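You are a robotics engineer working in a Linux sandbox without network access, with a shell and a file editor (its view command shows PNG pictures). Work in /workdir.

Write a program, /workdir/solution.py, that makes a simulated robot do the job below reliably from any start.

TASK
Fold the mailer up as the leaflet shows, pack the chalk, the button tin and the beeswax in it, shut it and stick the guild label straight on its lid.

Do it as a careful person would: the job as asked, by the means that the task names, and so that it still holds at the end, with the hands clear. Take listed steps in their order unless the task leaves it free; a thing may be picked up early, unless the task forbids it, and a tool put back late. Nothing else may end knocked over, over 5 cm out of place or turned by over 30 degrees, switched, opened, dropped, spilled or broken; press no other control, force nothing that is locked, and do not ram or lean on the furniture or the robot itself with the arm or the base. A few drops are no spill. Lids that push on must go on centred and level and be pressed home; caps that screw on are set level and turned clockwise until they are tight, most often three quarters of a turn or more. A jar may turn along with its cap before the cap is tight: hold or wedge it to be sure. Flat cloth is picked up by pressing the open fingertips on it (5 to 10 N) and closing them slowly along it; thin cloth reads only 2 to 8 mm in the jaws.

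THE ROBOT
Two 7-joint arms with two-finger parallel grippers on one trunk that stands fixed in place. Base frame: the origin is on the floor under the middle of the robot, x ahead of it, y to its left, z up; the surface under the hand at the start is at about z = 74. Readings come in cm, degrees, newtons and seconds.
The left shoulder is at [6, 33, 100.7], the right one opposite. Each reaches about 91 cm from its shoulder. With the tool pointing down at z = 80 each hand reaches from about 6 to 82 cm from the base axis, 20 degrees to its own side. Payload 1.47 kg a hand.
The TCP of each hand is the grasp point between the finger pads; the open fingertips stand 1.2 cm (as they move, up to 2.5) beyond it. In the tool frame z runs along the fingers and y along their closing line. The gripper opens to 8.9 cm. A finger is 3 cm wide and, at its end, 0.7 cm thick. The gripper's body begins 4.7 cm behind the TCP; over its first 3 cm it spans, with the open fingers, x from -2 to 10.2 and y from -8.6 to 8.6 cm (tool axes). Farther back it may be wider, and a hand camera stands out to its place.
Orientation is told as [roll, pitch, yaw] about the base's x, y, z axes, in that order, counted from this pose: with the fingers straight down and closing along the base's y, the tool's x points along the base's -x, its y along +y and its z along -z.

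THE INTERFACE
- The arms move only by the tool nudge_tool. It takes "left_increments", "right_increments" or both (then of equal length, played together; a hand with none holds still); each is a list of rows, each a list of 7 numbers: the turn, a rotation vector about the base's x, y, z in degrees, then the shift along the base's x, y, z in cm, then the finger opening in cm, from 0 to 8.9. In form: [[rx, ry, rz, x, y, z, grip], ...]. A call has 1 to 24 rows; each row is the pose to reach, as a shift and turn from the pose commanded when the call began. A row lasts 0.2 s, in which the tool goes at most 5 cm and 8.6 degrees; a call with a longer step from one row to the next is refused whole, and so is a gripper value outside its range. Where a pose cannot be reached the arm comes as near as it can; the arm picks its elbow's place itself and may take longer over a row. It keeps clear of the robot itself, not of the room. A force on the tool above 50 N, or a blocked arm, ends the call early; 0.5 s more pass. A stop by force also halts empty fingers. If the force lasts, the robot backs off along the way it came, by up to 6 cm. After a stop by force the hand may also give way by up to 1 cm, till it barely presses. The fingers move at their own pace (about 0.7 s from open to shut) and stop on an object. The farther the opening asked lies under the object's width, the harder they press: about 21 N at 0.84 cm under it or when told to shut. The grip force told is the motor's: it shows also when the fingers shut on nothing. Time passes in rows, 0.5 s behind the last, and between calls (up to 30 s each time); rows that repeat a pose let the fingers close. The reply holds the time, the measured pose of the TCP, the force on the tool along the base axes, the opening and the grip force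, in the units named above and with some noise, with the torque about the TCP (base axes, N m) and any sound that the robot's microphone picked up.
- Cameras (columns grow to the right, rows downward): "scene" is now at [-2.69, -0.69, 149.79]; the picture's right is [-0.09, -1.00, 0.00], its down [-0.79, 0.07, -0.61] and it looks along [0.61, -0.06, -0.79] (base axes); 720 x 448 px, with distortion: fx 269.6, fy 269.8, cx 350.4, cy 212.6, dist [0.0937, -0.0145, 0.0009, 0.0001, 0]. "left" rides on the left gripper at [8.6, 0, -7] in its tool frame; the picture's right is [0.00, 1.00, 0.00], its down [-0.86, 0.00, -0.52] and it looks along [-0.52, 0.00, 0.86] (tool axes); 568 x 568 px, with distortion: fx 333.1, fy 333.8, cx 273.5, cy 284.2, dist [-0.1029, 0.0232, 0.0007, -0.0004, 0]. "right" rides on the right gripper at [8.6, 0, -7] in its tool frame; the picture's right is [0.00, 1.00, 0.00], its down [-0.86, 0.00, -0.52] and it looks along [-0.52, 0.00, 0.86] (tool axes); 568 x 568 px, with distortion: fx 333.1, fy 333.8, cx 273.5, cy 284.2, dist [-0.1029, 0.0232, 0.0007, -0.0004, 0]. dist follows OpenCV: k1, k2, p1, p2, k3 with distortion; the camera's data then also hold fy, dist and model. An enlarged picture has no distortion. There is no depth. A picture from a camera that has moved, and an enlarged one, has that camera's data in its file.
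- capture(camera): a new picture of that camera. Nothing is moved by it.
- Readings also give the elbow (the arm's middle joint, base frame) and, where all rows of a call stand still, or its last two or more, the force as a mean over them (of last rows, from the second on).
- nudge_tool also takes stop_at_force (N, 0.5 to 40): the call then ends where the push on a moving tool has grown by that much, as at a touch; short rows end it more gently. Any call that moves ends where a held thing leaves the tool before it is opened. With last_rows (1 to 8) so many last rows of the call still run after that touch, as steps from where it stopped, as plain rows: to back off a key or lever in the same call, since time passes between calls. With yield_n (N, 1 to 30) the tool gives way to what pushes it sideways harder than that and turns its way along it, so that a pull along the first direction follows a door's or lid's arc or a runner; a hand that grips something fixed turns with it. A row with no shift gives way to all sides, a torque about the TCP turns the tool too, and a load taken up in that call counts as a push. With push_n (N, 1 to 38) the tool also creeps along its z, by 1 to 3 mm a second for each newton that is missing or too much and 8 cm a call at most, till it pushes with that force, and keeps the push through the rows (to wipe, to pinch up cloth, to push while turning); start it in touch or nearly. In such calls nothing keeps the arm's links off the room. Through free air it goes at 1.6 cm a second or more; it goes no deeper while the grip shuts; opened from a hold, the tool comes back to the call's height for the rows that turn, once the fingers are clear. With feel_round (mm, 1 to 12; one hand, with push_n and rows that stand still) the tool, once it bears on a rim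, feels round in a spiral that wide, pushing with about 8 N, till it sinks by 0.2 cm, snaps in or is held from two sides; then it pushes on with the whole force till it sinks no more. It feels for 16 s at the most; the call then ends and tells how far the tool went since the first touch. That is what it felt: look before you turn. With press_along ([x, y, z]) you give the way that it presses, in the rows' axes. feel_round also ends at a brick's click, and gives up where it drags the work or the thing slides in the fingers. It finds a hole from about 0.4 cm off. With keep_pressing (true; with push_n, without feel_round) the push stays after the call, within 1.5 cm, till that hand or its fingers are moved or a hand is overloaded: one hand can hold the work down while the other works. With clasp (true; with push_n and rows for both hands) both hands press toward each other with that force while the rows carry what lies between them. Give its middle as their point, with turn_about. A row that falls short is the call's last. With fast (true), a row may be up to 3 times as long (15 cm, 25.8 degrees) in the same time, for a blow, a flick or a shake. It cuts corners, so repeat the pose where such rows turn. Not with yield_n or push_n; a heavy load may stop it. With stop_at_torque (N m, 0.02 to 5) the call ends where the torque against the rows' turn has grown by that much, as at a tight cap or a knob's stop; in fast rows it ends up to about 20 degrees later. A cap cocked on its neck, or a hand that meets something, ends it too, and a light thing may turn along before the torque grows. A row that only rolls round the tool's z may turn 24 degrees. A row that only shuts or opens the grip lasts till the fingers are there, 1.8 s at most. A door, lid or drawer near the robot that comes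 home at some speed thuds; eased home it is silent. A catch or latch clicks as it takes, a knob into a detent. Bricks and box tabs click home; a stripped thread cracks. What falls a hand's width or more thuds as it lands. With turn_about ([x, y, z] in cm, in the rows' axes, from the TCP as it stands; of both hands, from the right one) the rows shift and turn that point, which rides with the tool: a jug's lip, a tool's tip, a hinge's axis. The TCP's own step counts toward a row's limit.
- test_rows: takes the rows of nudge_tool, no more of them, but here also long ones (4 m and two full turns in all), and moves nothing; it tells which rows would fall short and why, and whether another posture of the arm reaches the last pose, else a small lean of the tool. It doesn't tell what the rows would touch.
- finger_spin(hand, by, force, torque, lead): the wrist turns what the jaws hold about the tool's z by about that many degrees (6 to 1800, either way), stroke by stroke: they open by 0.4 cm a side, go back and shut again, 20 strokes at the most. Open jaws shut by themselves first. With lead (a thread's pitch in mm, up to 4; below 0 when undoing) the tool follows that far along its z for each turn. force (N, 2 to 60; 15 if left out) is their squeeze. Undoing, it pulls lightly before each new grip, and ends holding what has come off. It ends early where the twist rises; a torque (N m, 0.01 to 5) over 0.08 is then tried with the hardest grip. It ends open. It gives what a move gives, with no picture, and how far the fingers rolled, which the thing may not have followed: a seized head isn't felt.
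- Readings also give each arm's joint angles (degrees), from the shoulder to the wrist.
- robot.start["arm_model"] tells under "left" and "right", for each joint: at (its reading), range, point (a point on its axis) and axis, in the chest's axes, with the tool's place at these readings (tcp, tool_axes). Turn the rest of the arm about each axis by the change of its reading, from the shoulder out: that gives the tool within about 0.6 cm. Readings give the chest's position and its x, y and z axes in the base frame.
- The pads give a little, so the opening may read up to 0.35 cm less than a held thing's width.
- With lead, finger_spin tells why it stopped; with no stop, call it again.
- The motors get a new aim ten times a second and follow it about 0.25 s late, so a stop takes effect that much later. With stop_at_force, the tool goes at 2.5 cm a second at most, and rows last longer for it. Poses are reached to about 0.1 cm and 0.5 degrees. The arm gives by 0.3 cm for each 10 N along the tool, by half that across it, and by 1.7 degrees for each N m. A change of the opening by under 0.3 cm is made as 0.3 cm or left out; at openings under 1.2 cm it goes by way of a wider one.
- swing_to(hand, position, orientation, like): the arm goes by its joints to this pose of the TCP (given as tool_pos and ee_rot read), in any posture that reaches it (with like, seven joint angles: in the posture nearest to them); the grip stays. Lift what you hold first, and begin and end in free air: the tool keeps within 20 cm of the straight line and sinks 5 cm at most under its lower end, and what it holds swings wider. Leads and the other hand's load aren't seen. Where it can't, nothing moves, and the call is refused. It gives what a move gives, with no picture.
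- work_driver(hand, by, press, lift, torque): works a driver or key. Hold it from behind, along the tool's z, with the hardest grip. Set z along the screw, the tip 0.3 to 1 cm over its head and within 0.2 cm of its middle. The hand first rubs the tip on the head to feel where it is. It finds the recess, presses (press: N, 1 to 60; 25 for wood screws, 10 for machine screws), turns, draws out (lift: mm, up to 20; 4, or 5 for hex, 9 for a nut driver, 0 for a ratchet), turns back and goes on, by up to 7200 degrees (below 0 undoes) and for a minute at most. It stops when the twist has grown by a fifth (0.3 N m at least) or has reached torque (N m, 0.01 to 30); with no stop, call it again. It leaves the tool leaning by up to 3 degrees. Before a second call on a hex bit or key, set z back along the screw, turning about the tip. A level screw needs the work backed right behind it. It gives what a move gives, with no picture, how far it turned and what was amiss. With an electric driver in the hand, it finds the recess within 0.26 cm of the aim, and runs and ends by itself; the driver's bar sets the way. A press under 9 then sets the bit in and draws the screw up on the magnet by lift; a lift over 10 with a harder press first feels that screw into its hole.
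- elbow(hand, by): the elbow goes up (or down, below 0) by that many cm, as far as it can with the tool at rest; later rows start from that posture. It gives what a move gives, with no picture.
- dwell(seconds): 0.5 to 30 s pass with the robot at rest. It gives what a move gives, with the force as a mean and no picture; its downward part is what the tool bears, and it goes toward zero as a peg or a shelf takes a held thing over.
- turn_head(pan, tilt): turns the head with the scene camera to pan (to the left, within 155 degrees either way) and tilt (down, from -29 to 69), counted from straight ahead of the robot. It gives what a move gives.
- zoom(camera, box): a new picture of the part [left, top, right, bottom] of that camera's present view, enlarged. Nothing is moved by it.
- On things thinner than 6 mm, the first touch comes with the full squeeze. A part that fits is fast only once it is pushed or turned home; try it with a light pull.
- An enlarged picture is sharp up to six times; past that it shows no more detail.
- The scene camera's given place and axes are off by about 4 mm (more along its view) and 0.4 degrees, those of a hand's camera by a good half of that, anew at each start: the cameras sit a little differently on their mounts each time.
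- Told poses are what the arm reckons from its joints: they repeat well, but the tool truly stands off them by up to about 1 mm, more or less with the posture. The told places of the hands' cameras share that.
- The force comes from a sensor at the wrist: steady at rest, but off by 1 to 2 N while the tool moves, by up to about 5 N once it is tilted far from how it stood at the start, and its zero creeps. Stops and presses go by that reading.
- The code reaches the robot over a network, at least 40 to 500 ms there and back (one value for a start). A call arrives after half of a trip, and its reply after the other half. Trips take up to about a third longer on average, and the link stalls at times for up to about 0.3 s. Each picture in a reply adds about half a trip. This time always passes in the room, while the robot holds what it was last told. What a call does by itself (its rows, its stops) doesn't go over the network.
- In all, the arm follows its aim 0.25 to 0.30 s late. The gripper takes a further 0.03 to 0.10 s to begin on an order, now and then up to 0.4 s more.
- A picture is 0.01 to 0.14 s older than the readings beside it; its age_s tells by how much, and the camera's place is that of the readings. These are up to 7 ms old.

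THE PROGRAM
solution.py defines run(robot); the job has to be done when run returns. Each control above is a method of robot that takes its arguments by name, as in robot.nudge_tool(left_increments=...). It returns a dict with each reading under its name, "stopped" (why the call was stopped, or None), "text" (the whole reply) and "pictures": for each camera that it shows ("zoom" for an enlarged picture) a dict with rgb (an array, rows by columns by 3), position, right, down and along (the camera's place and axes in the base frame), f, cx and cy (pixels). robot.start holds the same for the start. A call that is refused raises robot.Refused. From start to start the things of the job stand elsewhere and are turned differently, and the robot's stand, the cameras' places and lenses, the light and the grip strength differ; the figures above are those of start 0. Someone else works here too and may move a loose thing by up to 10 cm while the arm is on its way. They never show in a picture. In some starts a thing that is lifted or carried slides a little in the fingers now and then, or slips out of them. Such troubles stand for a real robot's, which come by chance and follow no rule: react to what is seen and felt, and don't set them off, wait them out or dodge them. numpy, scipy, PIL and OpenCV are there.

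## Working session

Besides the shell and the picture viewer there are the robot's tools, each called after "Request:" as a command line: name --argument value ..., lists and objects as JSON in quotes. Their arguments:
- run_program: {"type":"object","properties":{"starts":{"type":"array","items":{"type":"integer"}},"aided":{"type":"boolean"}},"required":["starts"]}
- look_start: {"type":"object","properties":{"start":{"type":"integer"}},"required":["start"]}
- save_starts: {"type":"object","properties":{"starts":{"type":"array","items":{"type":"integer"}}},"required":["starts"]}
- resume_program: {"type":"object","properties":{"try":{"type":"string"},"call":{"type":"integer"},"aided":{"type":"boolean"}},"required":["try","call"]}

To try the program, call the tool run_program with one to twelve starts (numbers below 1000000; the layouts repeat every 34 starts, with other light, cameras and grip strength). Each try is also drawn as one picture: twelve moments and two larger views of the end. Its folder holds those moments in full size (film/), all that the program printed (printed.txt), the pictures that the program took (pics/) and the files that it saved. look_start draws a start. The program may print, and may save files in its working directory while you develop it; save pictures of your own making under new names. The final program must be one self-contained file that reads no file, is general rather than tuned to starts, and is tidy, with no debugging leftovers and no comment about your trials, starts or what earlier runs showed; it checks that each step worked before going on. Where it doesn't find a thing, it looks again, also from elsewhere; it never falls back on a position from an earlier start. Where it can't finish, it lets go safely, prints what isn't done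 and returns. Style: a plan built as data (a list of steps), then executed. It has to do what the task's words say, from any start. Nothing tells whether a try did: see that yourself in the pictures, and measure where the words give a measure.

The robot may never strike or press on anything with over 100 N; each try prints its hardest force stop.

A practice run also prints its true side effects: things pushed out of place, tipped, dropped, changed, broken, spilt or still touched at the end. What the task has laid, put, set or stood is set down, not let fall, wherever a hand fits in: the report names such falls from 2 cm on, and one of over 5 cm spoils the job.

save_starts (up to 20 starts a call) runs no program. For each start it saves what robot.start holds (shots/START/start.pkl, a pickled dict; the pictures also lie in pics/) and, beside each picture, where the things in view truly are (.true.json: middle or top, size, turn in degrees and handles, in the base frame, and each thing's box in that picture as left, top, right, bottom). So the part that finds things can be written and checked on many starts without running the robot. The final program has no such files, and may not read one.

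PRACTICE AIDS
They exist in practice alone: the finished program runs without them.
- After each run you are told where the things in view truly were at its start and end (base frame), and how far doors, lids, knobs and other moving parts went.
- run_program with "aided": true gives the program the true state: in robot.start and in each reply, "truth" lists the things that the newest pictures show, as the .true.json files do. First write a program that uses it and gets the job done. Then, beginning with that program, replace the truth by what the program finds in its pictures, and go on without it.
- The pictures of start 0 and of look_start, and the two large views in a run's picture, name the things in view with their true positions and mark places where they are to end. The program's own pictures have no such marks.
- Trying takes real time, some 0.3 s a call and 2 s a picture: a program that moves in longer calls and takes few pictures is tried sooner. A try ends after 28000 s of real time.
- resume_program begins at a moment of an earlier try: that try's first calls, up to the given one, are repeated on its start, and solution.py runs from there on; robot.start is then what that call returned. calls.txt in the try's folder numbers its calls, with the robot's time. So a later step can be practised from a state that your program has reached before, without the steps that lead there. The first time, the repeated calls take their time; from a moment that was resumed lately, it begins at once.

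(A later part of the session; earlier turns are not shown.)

```bash
cd /workdir; cat > /tmp/a.py <<'E'
import json,pickle,glob,cv2,numpy as np
ims=[]
for s in range(34):
    d={}
    for f in glob.glob(f'shots/{s}/pics/*.true.json'):
        for t in json.load(open(f))['things']: d[t['name']]=t
    print(s, *[f"{k[:5]} {t['centre'][:2]} {t['yaw']} |" for k,t in d.items() if k in('mailer','chalk','button tin','beeswax','guild label')], d['mailer']['size'], d['guild label']['centre'][2], [k for k in d if 'mailer' not in k and k not in ('chalk','button tin','beeswax','guild label')])
    st=pickle.load(open(f'shots/{s}/start.pkl','rb'))
    print('      ',st['left_tool_pos'],st['right_tool_pos'],st['left_ee_rot'],st['chest position'],st['head pan, tilt'], st['pictures']['scene']['f'], st['pictures']['left']['f'], st['pictures']['left']['rgb'].shape)
    ims.append(cv2.putText(np.ascontiguousarray(st['pictures']['scene']['rgb'][40:330,130:600,::-1]),str(s),(5,20),0,.7,(0,0,255),2))
ims+= [ims[0]*0]*2
for k in range(3):
    cv2.imwrite(f'/tmp/m{k}.png',np.vstack([np.hstack(ims[k*12+r*3:k*12+r*3+3]) for r in range(4)]))
E
python3 /tmp/a.py
```

```text
0 maile [55.6, -10.1] -36.0 | chalk [67.1, 31.0] -11.0 | butto [46.9, 18.7] 77.0 | beesw [52.4, 32.5] 145.0 | guild [62.0, -37.9] -72.0 | [18.6, 10.3, 0.3] 81.6 []
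       [42.28, 18.82, 105.41] [44.43, -12.89, 103.83] [0.0, 0.0, 0.1] [-0.0, 0.0, 100.71] [-5.3, 52.5] 269.6 333.1 (568, 568, 3)
1 maile [56.4, -10.1] -126.0 | chalk [74.9, 15.7] 89.0 | butto [56.9, 22.8] -39.0 | beesw [81.5, 10.7] -165.0 | guild [56.8, -37.8] -94.0 | [18.6, 10.3, 0.3] 81.6 ['label feeder']
       [41.95, 19.56, 100.88] [50.71, -30.2, 100.69] [0.0, 0.0, 0.0] [0.01, -0.01, 100.7] [-9.7, 49.8] 361.0 333.1 (568, 568, 3)
2 maile [52.9, 1.6] -90.0 | chalk [74.9, 25.7] -118.0 | butto [59.6, 41.2] 105.0 | beesw [65.1, 22.5] -157.0 | guild [55.4, -39.6] -74.0 | [18.6, 10.3, 0.3] 81.6 ['label feeder']
       [48.1, 32.27, 100.26] [56.17, -20.46, 98.24] [0.0, 0.2, 0.0] [0.02, -0.01, 100.72] [1.2, 49.4] 272.5 333.1 (568, 568, 3)
3 maile [54.0, -1.5] -83.0 | chalk [51.3, 28.7] 144.0 | butto [70.1, 24.1] 91.0 | beesw [74.5, 16.7] 115.0 | guild [64.5, -30.7] -118.0 | [18.6, 10.3, 0.3] 81.6 []
       [42.55, 18.31, 107.07] [43.38, -16.25, 107.25] [0.0, -0.1, 0.1] [-0.01, 0.01, 100.7] [-1.3, 49.7] 273.5 333.1 (568, 568, 3)
4 maile [56.6, 5.3] -171.0 | chalk [48.9, 28.9] 46.0 | butto [53.9, 44.4] -42.0 | beesw [58.8, 33.4] -21.0 | guild [53.0, -34.1] -89.0 | [18.6, 10.3, 0.3] 81.6 ['label feeder']
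       [48.59, 38.69, 102.68] [44.56, -12.49, 104.17] [0.0, 0.0, 0.1] [0.01, 0.0, 100.71] [-0.6, 53.4] 346.8 333.1 (568, 568, 3)
5 maile [60.5, -4.8] 125.0 | chalk [63.7, 29.6] -117.0 | butto [77.0, 28.0] -173.0 | beesw [51.4, 28.7] -10.0 | guild [58.7, -38.4] -91.0 | [18.6, 10.3, 0.3] 81.6 []
       [42.08, 19.26, 104.54] [43.78, -15.1, 100.89] [0.0, 0.0, 0.0] [-0.01, -0.0, 100.72] [-1.1, 49.0] 270.8 333.1 (568, 568, 3)
6 maile [52.2, -0.5] -60.0 | chalk [85.8, 19.9] -52.0 | butto [50.3, 28.9] 21.0 | beesw [75.4, 37.4] 156.0 | guild [56.3, -35.9] -99.0 | [18.6, 10.3, 0.3] 81.6 []
       [38.75, 25.32, 106.13] [44.38, -13.13, 106.03] [0.1, 0.1, 0.0] [-0.01, -0.01, 100.72] [0.8, 48.8] 340.3 333.1 (568, 568, 3)
7 maile [53.4, 4.1] -105.0 | chalk [80.2, 17.0] -109.0 | butto [69.1, 18.5] -33.0 | beesw [48.3, 26.1] -2.0 | guild [63.1, -42.0] -83.0 | [18.6, 10.3, 0.3] 81.6 []
       [42.72, 17.8, 106.62] [43.13, -16.79, 102.22] [0.0, 0.0, 0.0] [-0.02, -0.01, 100.7] [-10.3, 51.3] 288.4 333.1 (568, 568, 3)
8 maile [58.0, 6.8] -128.0 | chalk [66.2, 45.2] 58.0 | butto [73.5, 35.1] 160.0 | beesw [52.1, 27.6] -158.0 | guild [63.5, -26.7] -126.0 | [18.6, 10.3, 0.3] 81.6 []
       [37.85, 26.65, 108.59] [45.96, -5.22, 102.27] [-0.1, 0.0, 0.1] [0.0, -0.0, 100.68] [3.9, 49.1] 328.1 333.1 (568, 568, 3)
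9 maile [58.3, 2.2] 43.0 | chalk [66.0, 33.8] -136.0 | butto [70.4, 26.2] 88.0 | beesw [80.5, 30.9] -25.0 | guild [71.5, -33.6] -107.0 | [18.6, 10.3, 0.3] 81.6 []
       [39.79, 23.55, 105.7] [38.43, -7.59, 105.98] [0.1, -0.1, -0.1] [-0.01, 0.01, 100.69] [2.9, 48.5] 311.8 333.1 (568, 568, 3)
10 maile [60.6, -6.2] 8.0 | chalk [73.2, 29.6] 137.0 | butto [46.8, 30.7] -63.0 | beesw [46.6, 21.9] -3.0 | guild [54.2, -42.4] -87.0 | [18.6, 10.3, 0.3] 81.6 ['label feeder']
       [41.14, 21.24, 108.48] [42.03, -19.41, 102.28] [0.0, 0.2, 0.1] [-0.01, -0.01, 100.7] [-4.3, 50.8] 304.5 333.1 (568, 568, 3)
11 maile [46.7, -9.6] -100.0 | chalk [78.0, -1.7] 161.0 | butto [51.3, 22.4] -158.0 | beesw [69.1, 18.0] 22.0 | guild [71.0, -35.1] -108.0 | [18.6, 10.3, 0.3] 81.6 []
       [43.06, 16.84, 104.16] [42.55, -18.11, 103.52] [0.0, 0.0, -0.1] [0.0, -0.01, 100.71] [-10.1, 51.0] 323.5 333.1 (568, 568, 3)
12 maile [56.9, -1.2] -97.0 | chalk [78.1, 15.3] 148.0 | butto [74.0, 23.1] 103.0 | beesw [56.1, 33.0] 159.0 | guild [60.8, -34.6] -83.0 | [18.6, 10.3, 0.3] 81.6 []
       [41.9, 19.61, 106.72] [36.75, -13.61, 108.18] [0.0, 0.0, 0.0] [0.01, -0.0, 100.68] [-2.9, 48.7] 272.6 333.1 (568, 568, 3)
13 maile [60.9, 4.7] -175.0 | chalk [71.9, 30.4] 78.0 | butto [46.7, 29.0] 171.0 | beesw [60.9, 27.0] -159.0 | guild [66.6, -30.2] -80.0 | [18.6, 10.3, 0.3] 81.6 []
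       [54.08, 29.17, 101.17] [50.83, -8.54, 98.77] [-0.1, -0.2, 0.4] [0.01, 0.01, 100.69] [1.9, 50.3] 331.9 333.1 (568, 568, 3)
14 maile [52.7, 9.4] -96.0 | chalk [61.5, 39.1] -49.0 | butto [76.9, 29.6] 76.0 | beesw [82.0, 21.3] -107.0 | guild [51.2, -29.5] -96.0 | [18.6, 10.3, 0.3] 81.6 []
       [44.83, 28.99, 104.21] [37.85, -10.07, 107.35] [-0.3, -0.1, -0.1] [0.01, -0.0, 100.71] [-2.1, 49.7] 341.3 333.1 (568, 568, 3)
15 maile [60.8, -3.0] 64.0 | chalk [62.4, 42.7] 154.0 | butto [58.7, 21.9] 15.0 | beesw [78.9, 29.7] -98.0 | guild [60.5, -34.5] -91.0 | [18.6, 10.3, 0.3] 81.6 []
       [40.28, 22.75, 108.54] [36.49, -14.22, 108.35] [0.0, 0.0, 0.0] [-0.01, 0.0, 100.71] [5.8, 47.8] 271.4 333.1 (568, 568, 3)
16 maile [59.7, 9.7] -156.0 | chalk [65.2, 35.1] 61.0 | butto [56.9, 31.9] -175.0 | beesw [77.2, 31.5] -33.0 | guild [61.3, -35.5] -95.0 | [18.6, 10.3, 0.3] 81.6 []
       [48.79, 41.56, 100.42] [45.05, -10.7, 101.81] [-0.1, 0.0, 0.0] [-0.0, 0.01, 100.68] [1.3, 48.3] 300.8 333.1 (568, 568, 3)
17 maile [57.2, 5.5] -83.0 | chalk [68.2, 36.6] 54.0 | butto [67.0, 26.6] -62.0 | beesw [83.4, 26.9] -179.0 | guild [55.3, -38.9] -55.0 | [18.6, 10.3, 0.3] 81.6 []
       [54.17, 32.91, 102.61] [44.87, -11.28, 98.06] [0.0, -0.1, 0.1] [0.01, 0.0, 100.69] [-3.8, 47.3] 309.0 333.1 (568, 568, 3)
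18 maile [70.6, -10.2] 99.0 | chalk [58.7, 31.0] 11.0 | butto [77.4, 23.6] -171.0 | beesw [65.9, 22.3] 141.0 | guild [58.2, -39.4] -98.0 | [18.6, 10.3, 0.3] 81.6 ['label feeder']
       [57.63, 31.81, 102.51] [43.86, -14.9, 98.87] [0.0, 0.0, 0.1] [0.01, 0.0, 100.68] [-2.5, 47.1] 286.4 333.1 (568, 568, 3)
19 maile [54.1, -11.5] -127.0 | chalk [58.0, 26.5] 59.0 | butto [53.9, 37.6] -87.0 | beesw [50.2, 8.8] -74.0 | guild [71.6, -40.0] -88.0 | [18.6, 10.3, 0.3] 81.6 []
       [43.77, 15.14, 102.63] [37.1, -12.56, 107.54] [0.0, 0.0, 0.0] [-0.01, -0.02, 100.7] [4.4, 53.8] 338.3 333.1 (568, 568, 3)
20 maile [54.7, -9.4] -122.0 | chalk [77.3, 13.5] -66.0 | butto [54.5, 22.4] 90.0 | beesw [64.1, 15.7] 41.0 | guild [53.4, -43.4] -87.0 | [18.6, 10.3, 0.3] 81.6 []
       [49.07, 21.16, 99.81] [41.72, -20.01, 106.01] [0.0, -0.1, 0.0] [-0.0, 0.0, 100.7] [-27.1, 52.5] 284.3 333.1 (568, 568, 3)
21 maile [55.7, 3.9] -121.0 | chalk [79.7, 23.5] -58.0 | butto [50.6, 25.9] -24.0 | beesw [50.1, 34.4] -37.0 | guild [60.1, -30.8] -101.0 | [18.6, 10.3, 0.3] 81.6 []
       [37.79, 26.7, 106.75] [37.9, -9.87, 108.04] [0.1, 0.0, 0.0] [-0.0, 0.0, 100.73] [3.7, 48.7] 313.8 333.1 (568, 568, 3)
22 maile [54.4, 4.9] -156.0 | chalk [51.9, 27.6] 68.0 | butto [74.9, 30.6] -140.0 | beesw [55.2, 41.3] -173.0 | guild [57.1, -37.9] -91.0 | [18.6, 10.3, 0.3] 81.6 []
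       [44.06, 24.12, 101.07] [51.23, -6.96, 103.61] [0.3, 0.0, -0.2] [-0.01, -0.01, 100.7] [-2.3, 52.1] 346.1 333.1 (568, 568, 3)
23 maile [57.3, 6.7] -105.0 | chalk [74.0, 31.1] 18.0 | butto [58.2, 35.7] 93.0 | beesw [73.8, 22.6] 108.0 | guild [56.3, -35.8] -121.0 | [18.6, 10.3, 0.3] 81.6 []
       [55.76, 35.74, 98.86] [44.12, -14.03, 104.42] [0.0, 0.0, 0.1] [0.01, -0.0, 100.69] [-3.9, 49.4] 269.1 333.1 (568, 568, 3)
24 maile [67.9, -4.9] 132.0 | chalk [77.3, 38.8] 65.0 | butto [64.1, 35.8] -145.0 | beesw [57.4, 22.3] 171.0 | guild [78.1, -39.1] -82.0 | [18.6, 10.3, 0.3] 81.6 []
       [53.47, 32.62, 100.73] [43.2, -16.51, 107.06] [0.0, -0.2, 0.1] [-0.01, 0.01, 100.72] [4.9, 46.7] 288.4 333.1 (568, 568, 3)
25 maile [55.3, 1.7] -78.0 | chalk [64.7, 43.2] -146.0 | butto [44.1, 19.2] 22.0 | beesw [46.4, 35.9] 23.0 | guild [64.7, -28.2] -85.0 | [18.6, 10.3, 0.3] 81.6 []
       [40.76, 21.98, 106.42] [44.86, -11.44, 99.73] [-0.1, 0.0, 0.1] [0.0, 0.0, 100.71] [3.7, 51.6] 376.4 333.1 (568, 568, 3)
26 maile [62.0, 3.9] 178.0 | chalk [72.3, 23.1] 8.0 | butto [43.2, 15.9] -67.0 | beesw [49.1, 33.7] -47.0 | guild [71.0, -28.6] -92.0 | [18.6, 10.3, 0.3] 81.6 []
       [46.5, 26.28, 101.54] [44.68, -12.15, 102.41] [0.0, -0.1, 0.0] [-0.0, 0.01, 100.69] [0.3, 51.6] 377.2 333.1 (568, 568, 3)
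27 maile [60.8, -7.5] -110.0 | chalk [53.0, 30.2] 120.0 | butto [55.1, 15.5] -129.0 | beesw [71.8, 18.0] -111.0 | guild [65.6, -43.4] -66.0 | [18.6, 10.3, 0.3] 81.6 []
       [46.97, 23.98, 101.05] [48.9, -21.53, 99.98] [-0.1, -0.1, 0.0] [0.0, -0.01, 100.7] [-6.2, 49.9] 350.9 333.1 (568, 568, 3)
28 maile [53.1, -5.9] 29.0 | chalk [55.8, 25.4] 130.0 | butto [44.2, 36.0] 169.0 | beesw [73.3, 23.2] 17.0 | guild [53.4, -38.8] -118.0 | [18.6, 10.3, 0.3] 81.6 []
       [45.53, 26.97, 99.63] [43.2, -16.57, 104.5] [0.0, 0.0, 0.0] [0.02, 0.0, 100.72] [0.2, 43.7] 274.6 333.1 (568, 568, 3)
29 maile [47.7, 6.0] -91.0 | chalk [74.9, 30.4] 65.0 | butto [49.1, 35.9] 16.0 | beesw [61.3, 28.0] 2.0 | guild [71.7, -35.4] -52.0 | [18.6, 10.3, 0.3] 81.6 []
       [48.78, 35.86, 103.71] [38.6, -6.5, 106.04] [0.0, 0.0, 0.0] [0.01, 0.0, 100.71] [-1.9, 50.5] 289.6 333.1 (568, 568, 3)
30 maile [53.2, -3.1] -55.0 | chalk [73.0, 23.7] -20.0 | butto [49.3, 29.7] -97.0 | beesw [58.1, 38.8] -108.0 | guild [64.0, -34.5] -68.0 | [18.6, 10.3, 0.3] 81.6 []
       [31.84, 63.59, 104.48] [45.06, -10.44, 98.36] [-0.1, 0.0, 0.0] [0.0, -0.01, 100.7] [4.1, 50.8] 283.5 333.1 (568, 568, 3)
31 maile [57.4, -5.3] -118.0 | chalk [65.5, 28.9] 102.0 | butto [55.0, 30.9] 92.0 | beesw [77.8, 11.7] 39.0 | guild [57.1, -34.0] -54.0 | [18.6, 10.3, 0.3] 81.6 ['label feeder']
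       [45.69, 20.02, 103.46] [41.9, -19.69, 106.74] [0.0, 0.0, 0.0] [-0.03, -0.0, 100.69] [-3.4, 42.1] 275.0 333.1 (568, 568, 3)
32 maile [51.1, -4.8] -112.0 | chalk [53.2, 36.3] -64.0 | butto [44.5, 22.9] 135.0 | beesw [74.4, 26.6] -96.0 | guild [62.7, -33.0] -67.0 | [18.6, 10.3, 0.3] 81.6 []
       [46.66, 27.83, 99.78] [45.11, -10.33, 102.07] [0.0, 0.0, 0.0] [-0.01, 0.0, 100.7] [-1.1, 52.3] 363.7 333.1 (568, 568, 3)
33 maile [64.7, -16.5] 57.0 | chalk [58.3, 12.8] 86.0 | butto [48.6, 29.1] -52.0 | beesw [69.6, 13.0] 34.0 | guild [47.6, -47.0] -112.0 | [18.6, 10.3, 0.3] 81.6 ['label feeder']
       [44.09, 14.15, 101.36] [52.2, -30.94, 100.07] [0.0, 0.0, 0.0] [0.01, 0.0, 100.69] [-6.0, 50.8] 276.3 333.1 (568, 568, 3)
```

View /tmp/m0.png

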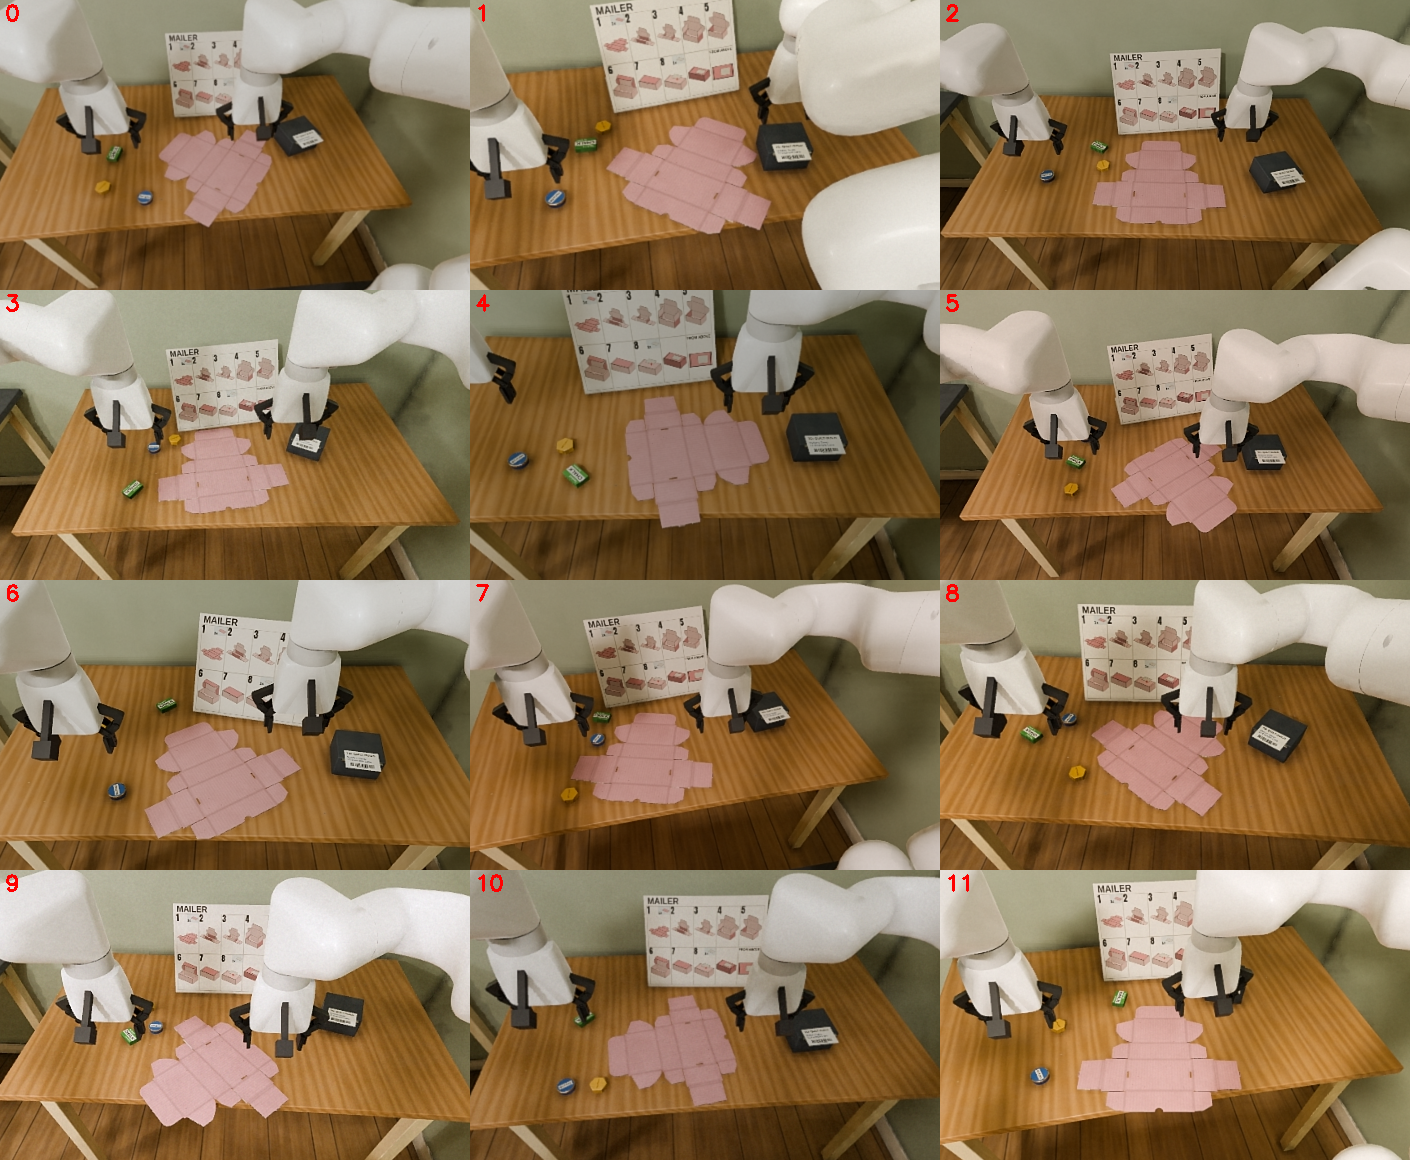

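View /tmp/m1.png

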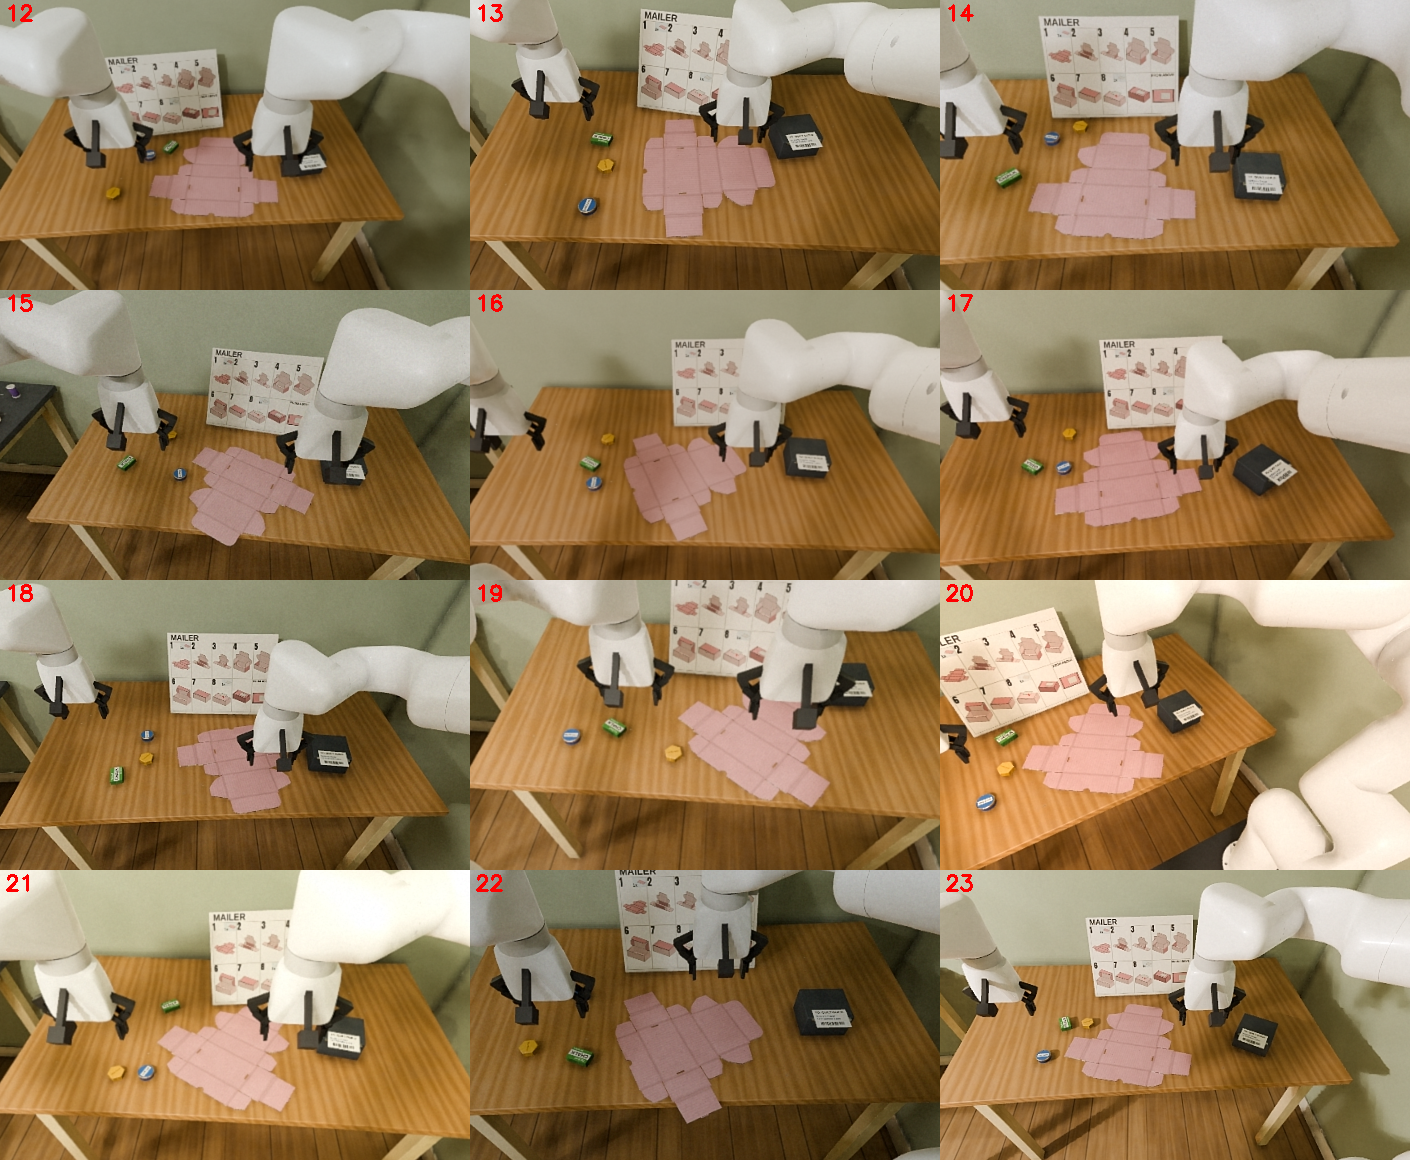

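View /tmp/m2.png

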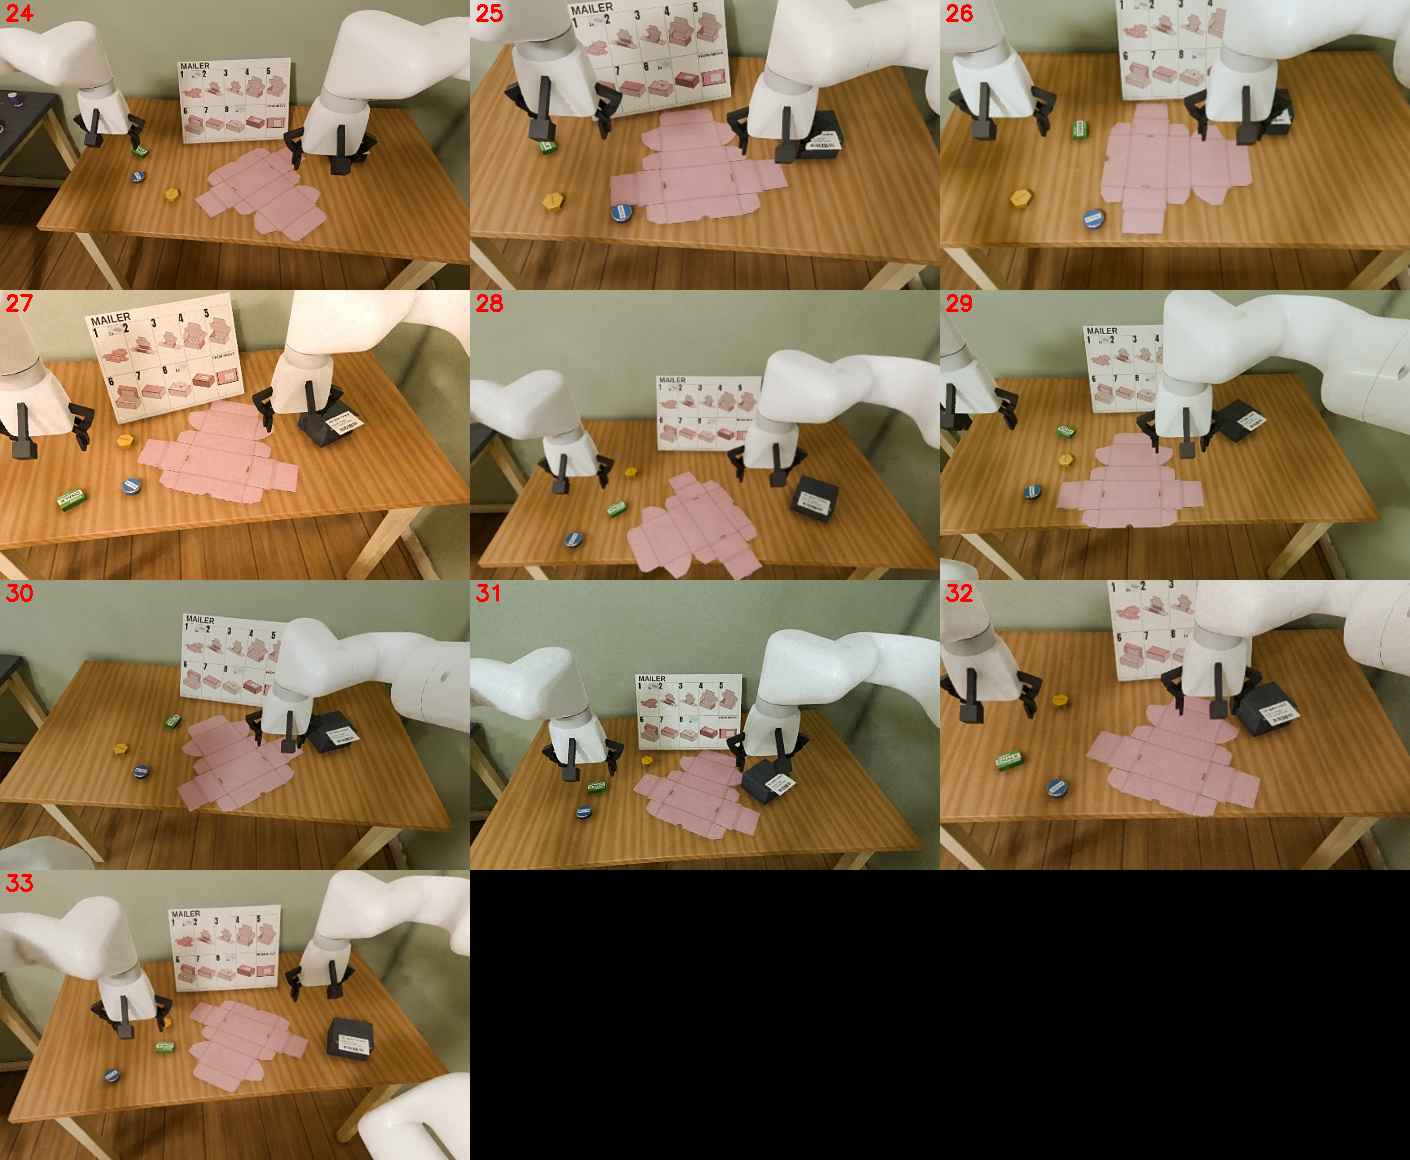

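```bash
cd /workdir; cat > solution.py <<'E'
import numpy as np, cv2
def run(robot):
    def sv(n,r,k='zoom'):
        cv2.imwrite(n+'.png', r['pictures'][k]['rgb'][:,:,::-1])
        print(n,{a:b for a,b in r['pictures'][k].items() if a!='rgb'}, r['pictures'][k]['rgb'].shape)
    r=robot.zoom(camera='scene',box=[295,80,420,180]); sv('leaf',r)
    r=robot.zoom(camera='scene',box=[295,80,360,135]); sv('leaf1',r)
    r=robot.zoom(camera='scene',box=[350,80,415,135]); sv('leaf2',r)
    r=robot.zoom(camera='scene',box=[295,125,360,180]); sv('leaf3',r)
    r=robot.zoom(camera='scene',box=[350,125,415,180]); sv('leaf4',r)
    r=robot.zoom(camera='scene',box=[275,170,425,275]); sv('blank',r)
    r=robot.zoom(camera='scene',box=[430,180,510,245]); sv('feeder',r)
    print(r['text'])
    r=robot.nudge_tool(right_increments=[[0,0,0,0,0,1,8.9]])
    print(r['text']); print(r.keys(), r['pictures'].keys())
    print(robot.test_rows(right_increments=[[0,0,0,0,10,1,8.9],[0,0,170,70,10,1,8.9]]))
    print([a for a in dir(robot)])
E
```

```text
(no output)
```

Request:
run_program --starts '[2]' --aided true

```text
start 2: the program ran to its end; ended at 7 s after 9 calls; force stops 0; side effects: none; picture: runs/003_start2/film.png
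truly, at the start (base frame, cm): mailer middle [52.9, 1.6, 74.1], turned -90.0 degrees; chalk middle [74.9, 25.7, 74.8], turned -118.0 degrees; mailer inside top [53.3, 1.6, 74.3], turned -90.0 degrees; button tin middle [59.6, 41.2, 74.8], turned 105.0 degrees; beeswax middle [65.1, 22.5, 74.8], turned -157.0 degrees; guild label middle [55.4, -39.6, 81.6], turned -74.0 degrees; mailer right inner wall middle [52.7, -17.5, 74.1], turned to -0.0 degrees (shut 90.0, open 0.0); mailer right wall top middle [52.7, -14.2, 74.1], turned to -0.0 degrees (shut 90.0, open 0.0); mailer right outer wall middle [52.8, -10.8, 74.1], turned to -0.0 degrees (shut 90.0, open 0.0); mailer right back ear middle [60.8, -9.7, 74.1], turned to 0.0 degrees (shut 90.0, open 0.0); label feeder middle [60.5, -38.1, 77.7], turned -74.0 degrees; mailer right front ear middle [44.7, -9.6, 74.1], turned to -0.0 degrees (shut 90.0, open 0.0); mailer left inner wall middle [53.0, 20.7, 74.1], turned to -0.0 degrees (shut 90.0, open 0.0); mailer right lid wing middle [69.0, -9.0, 74.1], turned to 0.0 degrees (shut 90.0, open 0.0); mailer left wall top middle [53.0, 17.4, 74.1], turned to -0.0 degrees (shut 90.0, open 0.0); mailer left outer wall middle [53.0, 14.0, 74.1], turned to -0.0 degrees (shut 90.0, open 0.0)
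truly, at the end (base frame, cm): mailer middle [52.9, 1.6, 74.1], turned -90.0 degrees; chalk middle [74.9, 25.7, 74.8], turned -118.0 degrees; mailer inside top [53.3, 1.6, 74.3], turned -90.0 degrees; button tin middle [59.6, 41.2, 74.8], turned 105.0 degrees; beeswax middle [65.1, 22.5, 74.8], turned -157.0 degrees; guild label middle [55.4, -39.6, 81.6], turned -74.0 degrees; mailer right inner wall middle [52.7, -17.5, 74.1], turned to -0.0 degrees (shut 90.0, open 0.0); mailer right wall top middle [52.7, -14.2, 74.1], turned to -0.0 degrees (shut 90.0, open 0.0); mailer right outer wall middle [52.8, -10.8, 74.1], turned to -0.0 degrees (shut 90.0, open 0.0); mailer right back ear middle [60.8, -9.7, 74.1], turned to 0.0 degrees (shut 90.0, open 0.0); label feeder middle [60.5, -38.1, 77.7], turned -74.0 degrees; mailer left inner wall middle [53.0, 20.7, 74.1], turned to -0.0 degrees (shut 90.0, open 0.0); mailer right front ear middle [44.7, -9.6, 74.1], turned to -0.0 degrees (shut 90.0, open 0.0); mailer left wall top middle [53.0, 17.4, 74.1], turned to -0.0 degrees (shut 90.0, open 0.0); mailer right lid wing middle [69.0, -9.0, 74.1], turned to 0.0 degrees (shut 90.0, open 0.0); mailer left outer wall middle [53.0, 14.0, 74.1], turned to -0.0 degrees (shut 90.0, open 0.0)
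truly, parts that move: mailer right inner wall turns from 90 (shut) to 0 (open) degrees: -0 at the start, -0 to -0 on the way, -0 at the end; mailer right wall top turns from 90 (shut) to 0 (open) degrees: -0 at the start, -0 to -0 on the way, -0 at the end; mailer right outer wall turns from 90 (shut) to 0 (open) degrees: -0 at the start, -0 to -0 on the way, -0 at the end; mailer right back ear turns from 90 (shut) to 0 (open) degrees: 0 at the start, 0 to 0 on the way, 0 at the end; mailer right front ear turns from 90 (shut) to 0 (open) degrees: -0 at the start, -0 to -0 on the way, -0 at the end; mailer left inner wall turns from 90 (shut) to 0 (open) degrees: -0 at the start, -0 to -0 on the way, -0 at the end; mailer right lid wing turns from 90 (shut) to 0 (open) degrees: 0 at the start, 0 to 0 on the way, 0 at the end; mailer left wall top turns from 90 (shut) to 0 (open) degrees: -0 at the start, -0 to -0 on the way, -0 at the end
centre': [55.4, -39.6, 81.6], 'size': [8.5, 6.0, 0.0], 'yaw': -74.0, 'tilt': 0, 'foot_top_z': [81.5, 81.6]}, {'name': 'mailer right inner wall', 'centre': [52.7, -17.5, 74.1], 'handles': [[52.7, -19.7, 74.1]], 'moves': 'turns', 'axis': [-1.0, 0.01, 0.0], 'pivot': [52.7, -14.5, 74.1], 'now': -0.0, 'shut_open': [90.0, 0.0]}, {'name': 'mailer right wall top', 'centre': [52.7, -14.2, 74.1], 'moves': 'turns', 'axis': [-1.0, 0.01, 0.0], 'pivot': [52.7, -13.8, 74.1], 'now': -0.0, 'shut_open': [90.0, 0.0]}, {'name': 'mailer right outer wall', 'centre': [52.8, -10.8, 74.1], 'moves': 'turns', 'axis': [-1.0, 0.01, 0.0], 'pivot': [52.8, -7.7, 74.1], 'now': -0.0, 'shut_open': [90.0, 0.0]}, {'name': 'mailer right back ear', 'centre': [60.8, -9.7, 74.1], 'handles': [[60.4, -11.4, 74.1]], 'moves': 'turns', 'axis': [-1.0, 0.01, 0.0], 'pivot': [61.1,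 -7.5, 74.1], 'now': 0.0, 'shut_open': [90.0, 0.0]}, {'name': 'label feeder', 'centre': [60.5, -38.1, 77.7], 'size': [12.0, 11.8, 7.5], 'yaw': -74.0, 'tilt': 0, 'foot_top_z': [74.0, 81.5]}, {'name': 'mailer left inner wall', 'centre': [53.0, 20.7, 74.1], 'handles': [[53.0, 22.9, 74.1]], 'moves': 'turns', 'axis': [1.0, -0.01, 0.0], 'pivot': [53.0, 17.7, 74.1], 'now': -0.0, 'shut_open': [90.0, 0.0]}, {'name': 'mailer right front ear', 'centre': [44.7, -9.6, 74.1], 'handles': [[45.1, -11.3, 74.1]], 'moves': 'turns', 'axis': [-1.0, 0.01, 0.0], 'pivot': [44.5, -7.3, 74.1], 'now': -0.0, 'shut_open': [90.0, 0.0]}, {'name': 'mailer left wall top', 'centre': [53.0, 17.4, 74.1], 'moves': 'turns', 'axis': [1.0, -0.01, 0.0], 'pivot': [53.0, 17.0, 74.1], 'now': -0.0, 'shut_open': [90.0, 0.0]}, {'name': 'mailer right lid wing', 'centre': [69.0, -9.0, 74.1], 'handles': [[70.0, -11.2, 74.1]], 'moves': 'turns', 'axis': [-1.0, 0.01, 0.0], 'pivot': [68.9, -6.7, 74.1], 'now': 0.0, 'shut_open': [90.0, 0.0]}, {'name': 'mailer left outer wall', 'centre': [53.0, 14.0, 74.1], 'moves': 'turns', 'axis': [1.0, -0.01, 0.0], 'pivot': [52.9, 10.9, 74.1], 'now': -0.0, 'shut_open': [90.0, 0.0]}], 'pictures': {}}
['Refused', '__class__', '__delattr__', '__dict__', '__dir__', '__doc__', '__eq__', '__firstlineno__', '__format__', '__ge__', '__getattr__', '__getattribute__', '__getstate__', '__gt__', '__hash__', '__init__', '__init_subclass__', '__le__', '__lt__', '__module__', '__ne__', '__new__', '__reduce__', '__reduce_ex__', '__repr__', '__setattr__', '__sizeof__', '__static_attributes__', '__str__', '__subclasshook__', '__weakref__', '_answer', '_n', 'start']
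```

```bash
cd /workdir; ls -R runs; cut -c1-900 runs/003_start2/printed.txt | head -80; cat runs/003_start2/calls.txt
```

```text
runs:
003_start2

runs/003_start2:
blank.png
calls.txt
feeder.png
film
film.png
leaf.png
leaf1.png
leaf2.png
leaf3.png
leaf4.png
pics
printed.txt
solution.py

runs/003_start2/film:
00_0s.png
01_0s.png
02_0s.png
03_6s.png
04_6s.png
05_6s.png
06_6s.png
07_6s.png
08_6s.png
09_7s.png
10_7s.png
11_7s.png

runs/003_start2/pics:
000_left.json
000_left.png
000_right.json
000_right.png
000_scene.json
000_scene.png
001_zoom.json
001_zoom.png
002_zoom.json
002_zoom.png
003_zoom.json
003_zoom.png
004_zoom.json
004_zoom.png
005_zoom.json
005_zoom.png
006_zoom.json
006_zoom.png
007_zoom.json
007_zoom.png
leaf {'position': array([ -2.37,   0.16, 150.21]), 'right': array([ 0.0205, -0.9998,  0.    ]), 'down': array([-0.759 , -0.0156, -0.6509]), 'along': array([ 0.6508,  0.0134, -0.7592]), 'f': 1256.2, 'cx': 327.8, 'cy': 599.0, 'age_s': 0.029} (450, 720, 3)
leaf1 {'position': array([ -2.37,   0.16, 150.21]), 'right': array([ 0.0205, -0.9998,  0.    ]), 'down': array([-0.759 , -0.0156, -0.6509]), 'along': array([ 0.6508,  0.0134, -0.7592]), 'f': 2303.7, 'cx': 551.2, 'cy': 1098.6, 'age_s': 0.046} (450, 720, 3)
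leaf2 {'position': array([ -2.37,   0.16, 150.21]), 'right': array([ 0.0205, -0.9998,  0.    ]), 'down': array([-0.759 , -0.0156, -0.6509]), 'along': array([ 0.6508,  0.0134, -0.7592]), 'f': 2296.8, 'cx': 92.6, 'cy': 1096.1, 'age_s': 0.032} (450, 720, 3)
leaf3 {'position': array([ -2.37,   0.16, 150.21]), 'right': array([ 0.0205, -0.9998,  0.    ]), 'down': array([-0.759 , -0.0156, -0.6509]), 'along': array([ 0.6508,  0.0134, -0.7592]), 'f': 2256.3, 'cx': 548.6, 'cy': 718.5, 'age_s': 0.049} (450, 720, 3)
leaf4 {'position': array([ -2.37,   0.16, 150.21]), 'right': array([ 0.0205, -0.9998,  0.    ]), 'down': array([-0.759 , -0.0156, -0.6509]), 'along': array([ 0.6508,  0.0134, -0.7592]), 'f': 2256.3, 'cx': 95.6, 'cy': 718.5, 'age_s': 0.043} (450, 720, 3)
blank {'position': array([ -2.37,   0.16, 150.21]), 'right': array([ 0.0205, -0.9998,  0.    ]), 'down': array([-0.759 , -0.0156, -0.6509]), 'along': array([ 0.6508,  0.0134, -0.7592]), 'f': 1173.8, 'cx': 361.6, 'cy': 182.9, 'age_s': 0.036} (450, 720, 3)
feeder {'position': array([ -2.37,   0.16, 150.21]), 'right': array([ 0.0205, -0.9998,  0.    ]), 'down': array([-0.759 , -0.0156, -0.6509]), 'along': array([ 0.6508,  0.0134, -0.7592]), 'f': 1904.5, 'cx': -458.0, 'cy': 226.0, 'age_s': 0.044} (450, 720, 3)
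6.99 times; it has an f, cx and cy of its own
clock: 6.3
left_tool_pos: [48.1, 32.26, 100.26]
left_ee_rot: [0.0, 0.2, 0.0]
left_ft_force: [0.0, -0.1, 0.0]
left_wrist_torque: [0.01, 0.0, 0.0]
left_width: 8.88
left_grasp_force: 0.0
left_joint angles: [75.0, -27.1, -63.2, 120.9, -25.1, 73.9, -158.0]
left_elbow: [7.6, 45.11, 127.91]
right_tool_pos: [56.14, -20.49, 99.23]
right_ee_rot: [0.0, 0.0, 0.0]
right_ft_force: [0.0, -0.3, -0.2]
right_wrist_torque: [0.04, 0.01, 0.01]
right_width: 8.88
right_grasp_force: 0.0
right_joint angles: [-53.9, 40.1, 89.3, 100.3, -40.6, 81.6, -137.8]
right_elbow: [21.4, -45.21, 123.09]
right joints allow a turn about the tool's z of: [330.0, -50.0]
chest position: [0.02, -0.01, 100.72]
chest axes: [[1.0, 0.0, 0.0], [0.0, 1.0, 0.0], [0.0, 0.0, 1.0]]
head pan, tilt: [1.2, 49.4]
dict_keys(['stopped', 'text', 'clock', 'left_tool_pos', 'left_ee_rot', 'left_ft_force', 'left_wrist_torque', 'left_width', 'left_grasp_force', 'left_joint angles', 'left_elbow', 'right_tool_pos', 'right_ee_rot', 'right_ft_force', 'right_wrist_torque', 'right_width', 'right_grasp_force', 'right_joint angles', 'right_elbow', "right joints allow a turn about the tool's z of", 'chest position', 'chest axes', 'head pan, tilt', 'truth', 'pictures']) dict_keys([])
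{'stopped': None, 'text': 'right hand would fall short: row 2 (row 2: joint 7 at its end (1 is at the shoulder); short by 57.0 cm and 139.0 degrees; no clear posture reaches the last pose from here)', 'right hand would fall short': 'row 2 (row 2: joint 7 at its end (1 is at the shoulder); short by 57.0 cm and 139.0 degrees; no clear posture reaches the last pose from here)', 'truth': [{'name': 'mailer', 'centre': [52.9, 1.6, 74.1], 'size': [18.6, 10.3, 0.3], 'yaw': -90.0, 'tilt': 0, 'foot_top_z': [74.0, 74.3]}, {'name': 'chalk', 'centre': [74.9, 25.7, 74.8], 'size': [5.8, 3.8, 1.7], 'yaw': -118.0, 'tilt': 0, 'foot_top_z': [74.0, 75.7]}, {'name': 'mailer inside', 'top': [53.3, 1.6, 74.3], 'size': [14.2, 7.6], 'yaw': -90.0}, {'name': 'button tin', 'centre': [59.6, 41.2, 74.8], 'size': [4.6, 4.6, 1.7], 'yaw': 105.0, 'tilt': 0, 'foot_top_z': [74.0, 75.7]}, {'name': 'beeswax', 'centre': [65.1
['Refused', '__class__', '__delattr__', '__dict__', '__dir__', '__doc__', '__eq__', '__firstlineno__', '__format__', '__ge__', '__getattr__', '__getattribute__', '__getstate__', '__gt__', '__hash__', '__init__', '__init_subclass__', '__le__', '__lt__', '__module__', '__ne__', '__new__', '__reduce__', '__reduce_ex__', '__repr__', '__setattr__', '__sizeof__', '__static_attributes__', '__str__', '__subclasshook__', '__weakref__', '_answer', '_n', 'start']
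1 0.3 s zoom
2 1.0 s zoom
3 1.9 s zoom
4 2.6 s zoom
5 3.4 s zoom
6 4.1 s zoom
7 4.8 s zoom
8 6.3 s nudge_tool
9 6.8 s test_rows
```

```bash
cd /workdir/runs/003_start2; python3 -c "
import cv2,numpy as np
r=lambda n:cv2.imread(n+'.png')
cv2.imwrite('/tmp/l.png',np.vstack([np.hstack([r('leaf1'),r('leaf2')]),np.hstack([r('leaf3'),r('leaf4')]),np.hstack([r('blank'),r('feeder')])]))"
```

```text
(no output)
```

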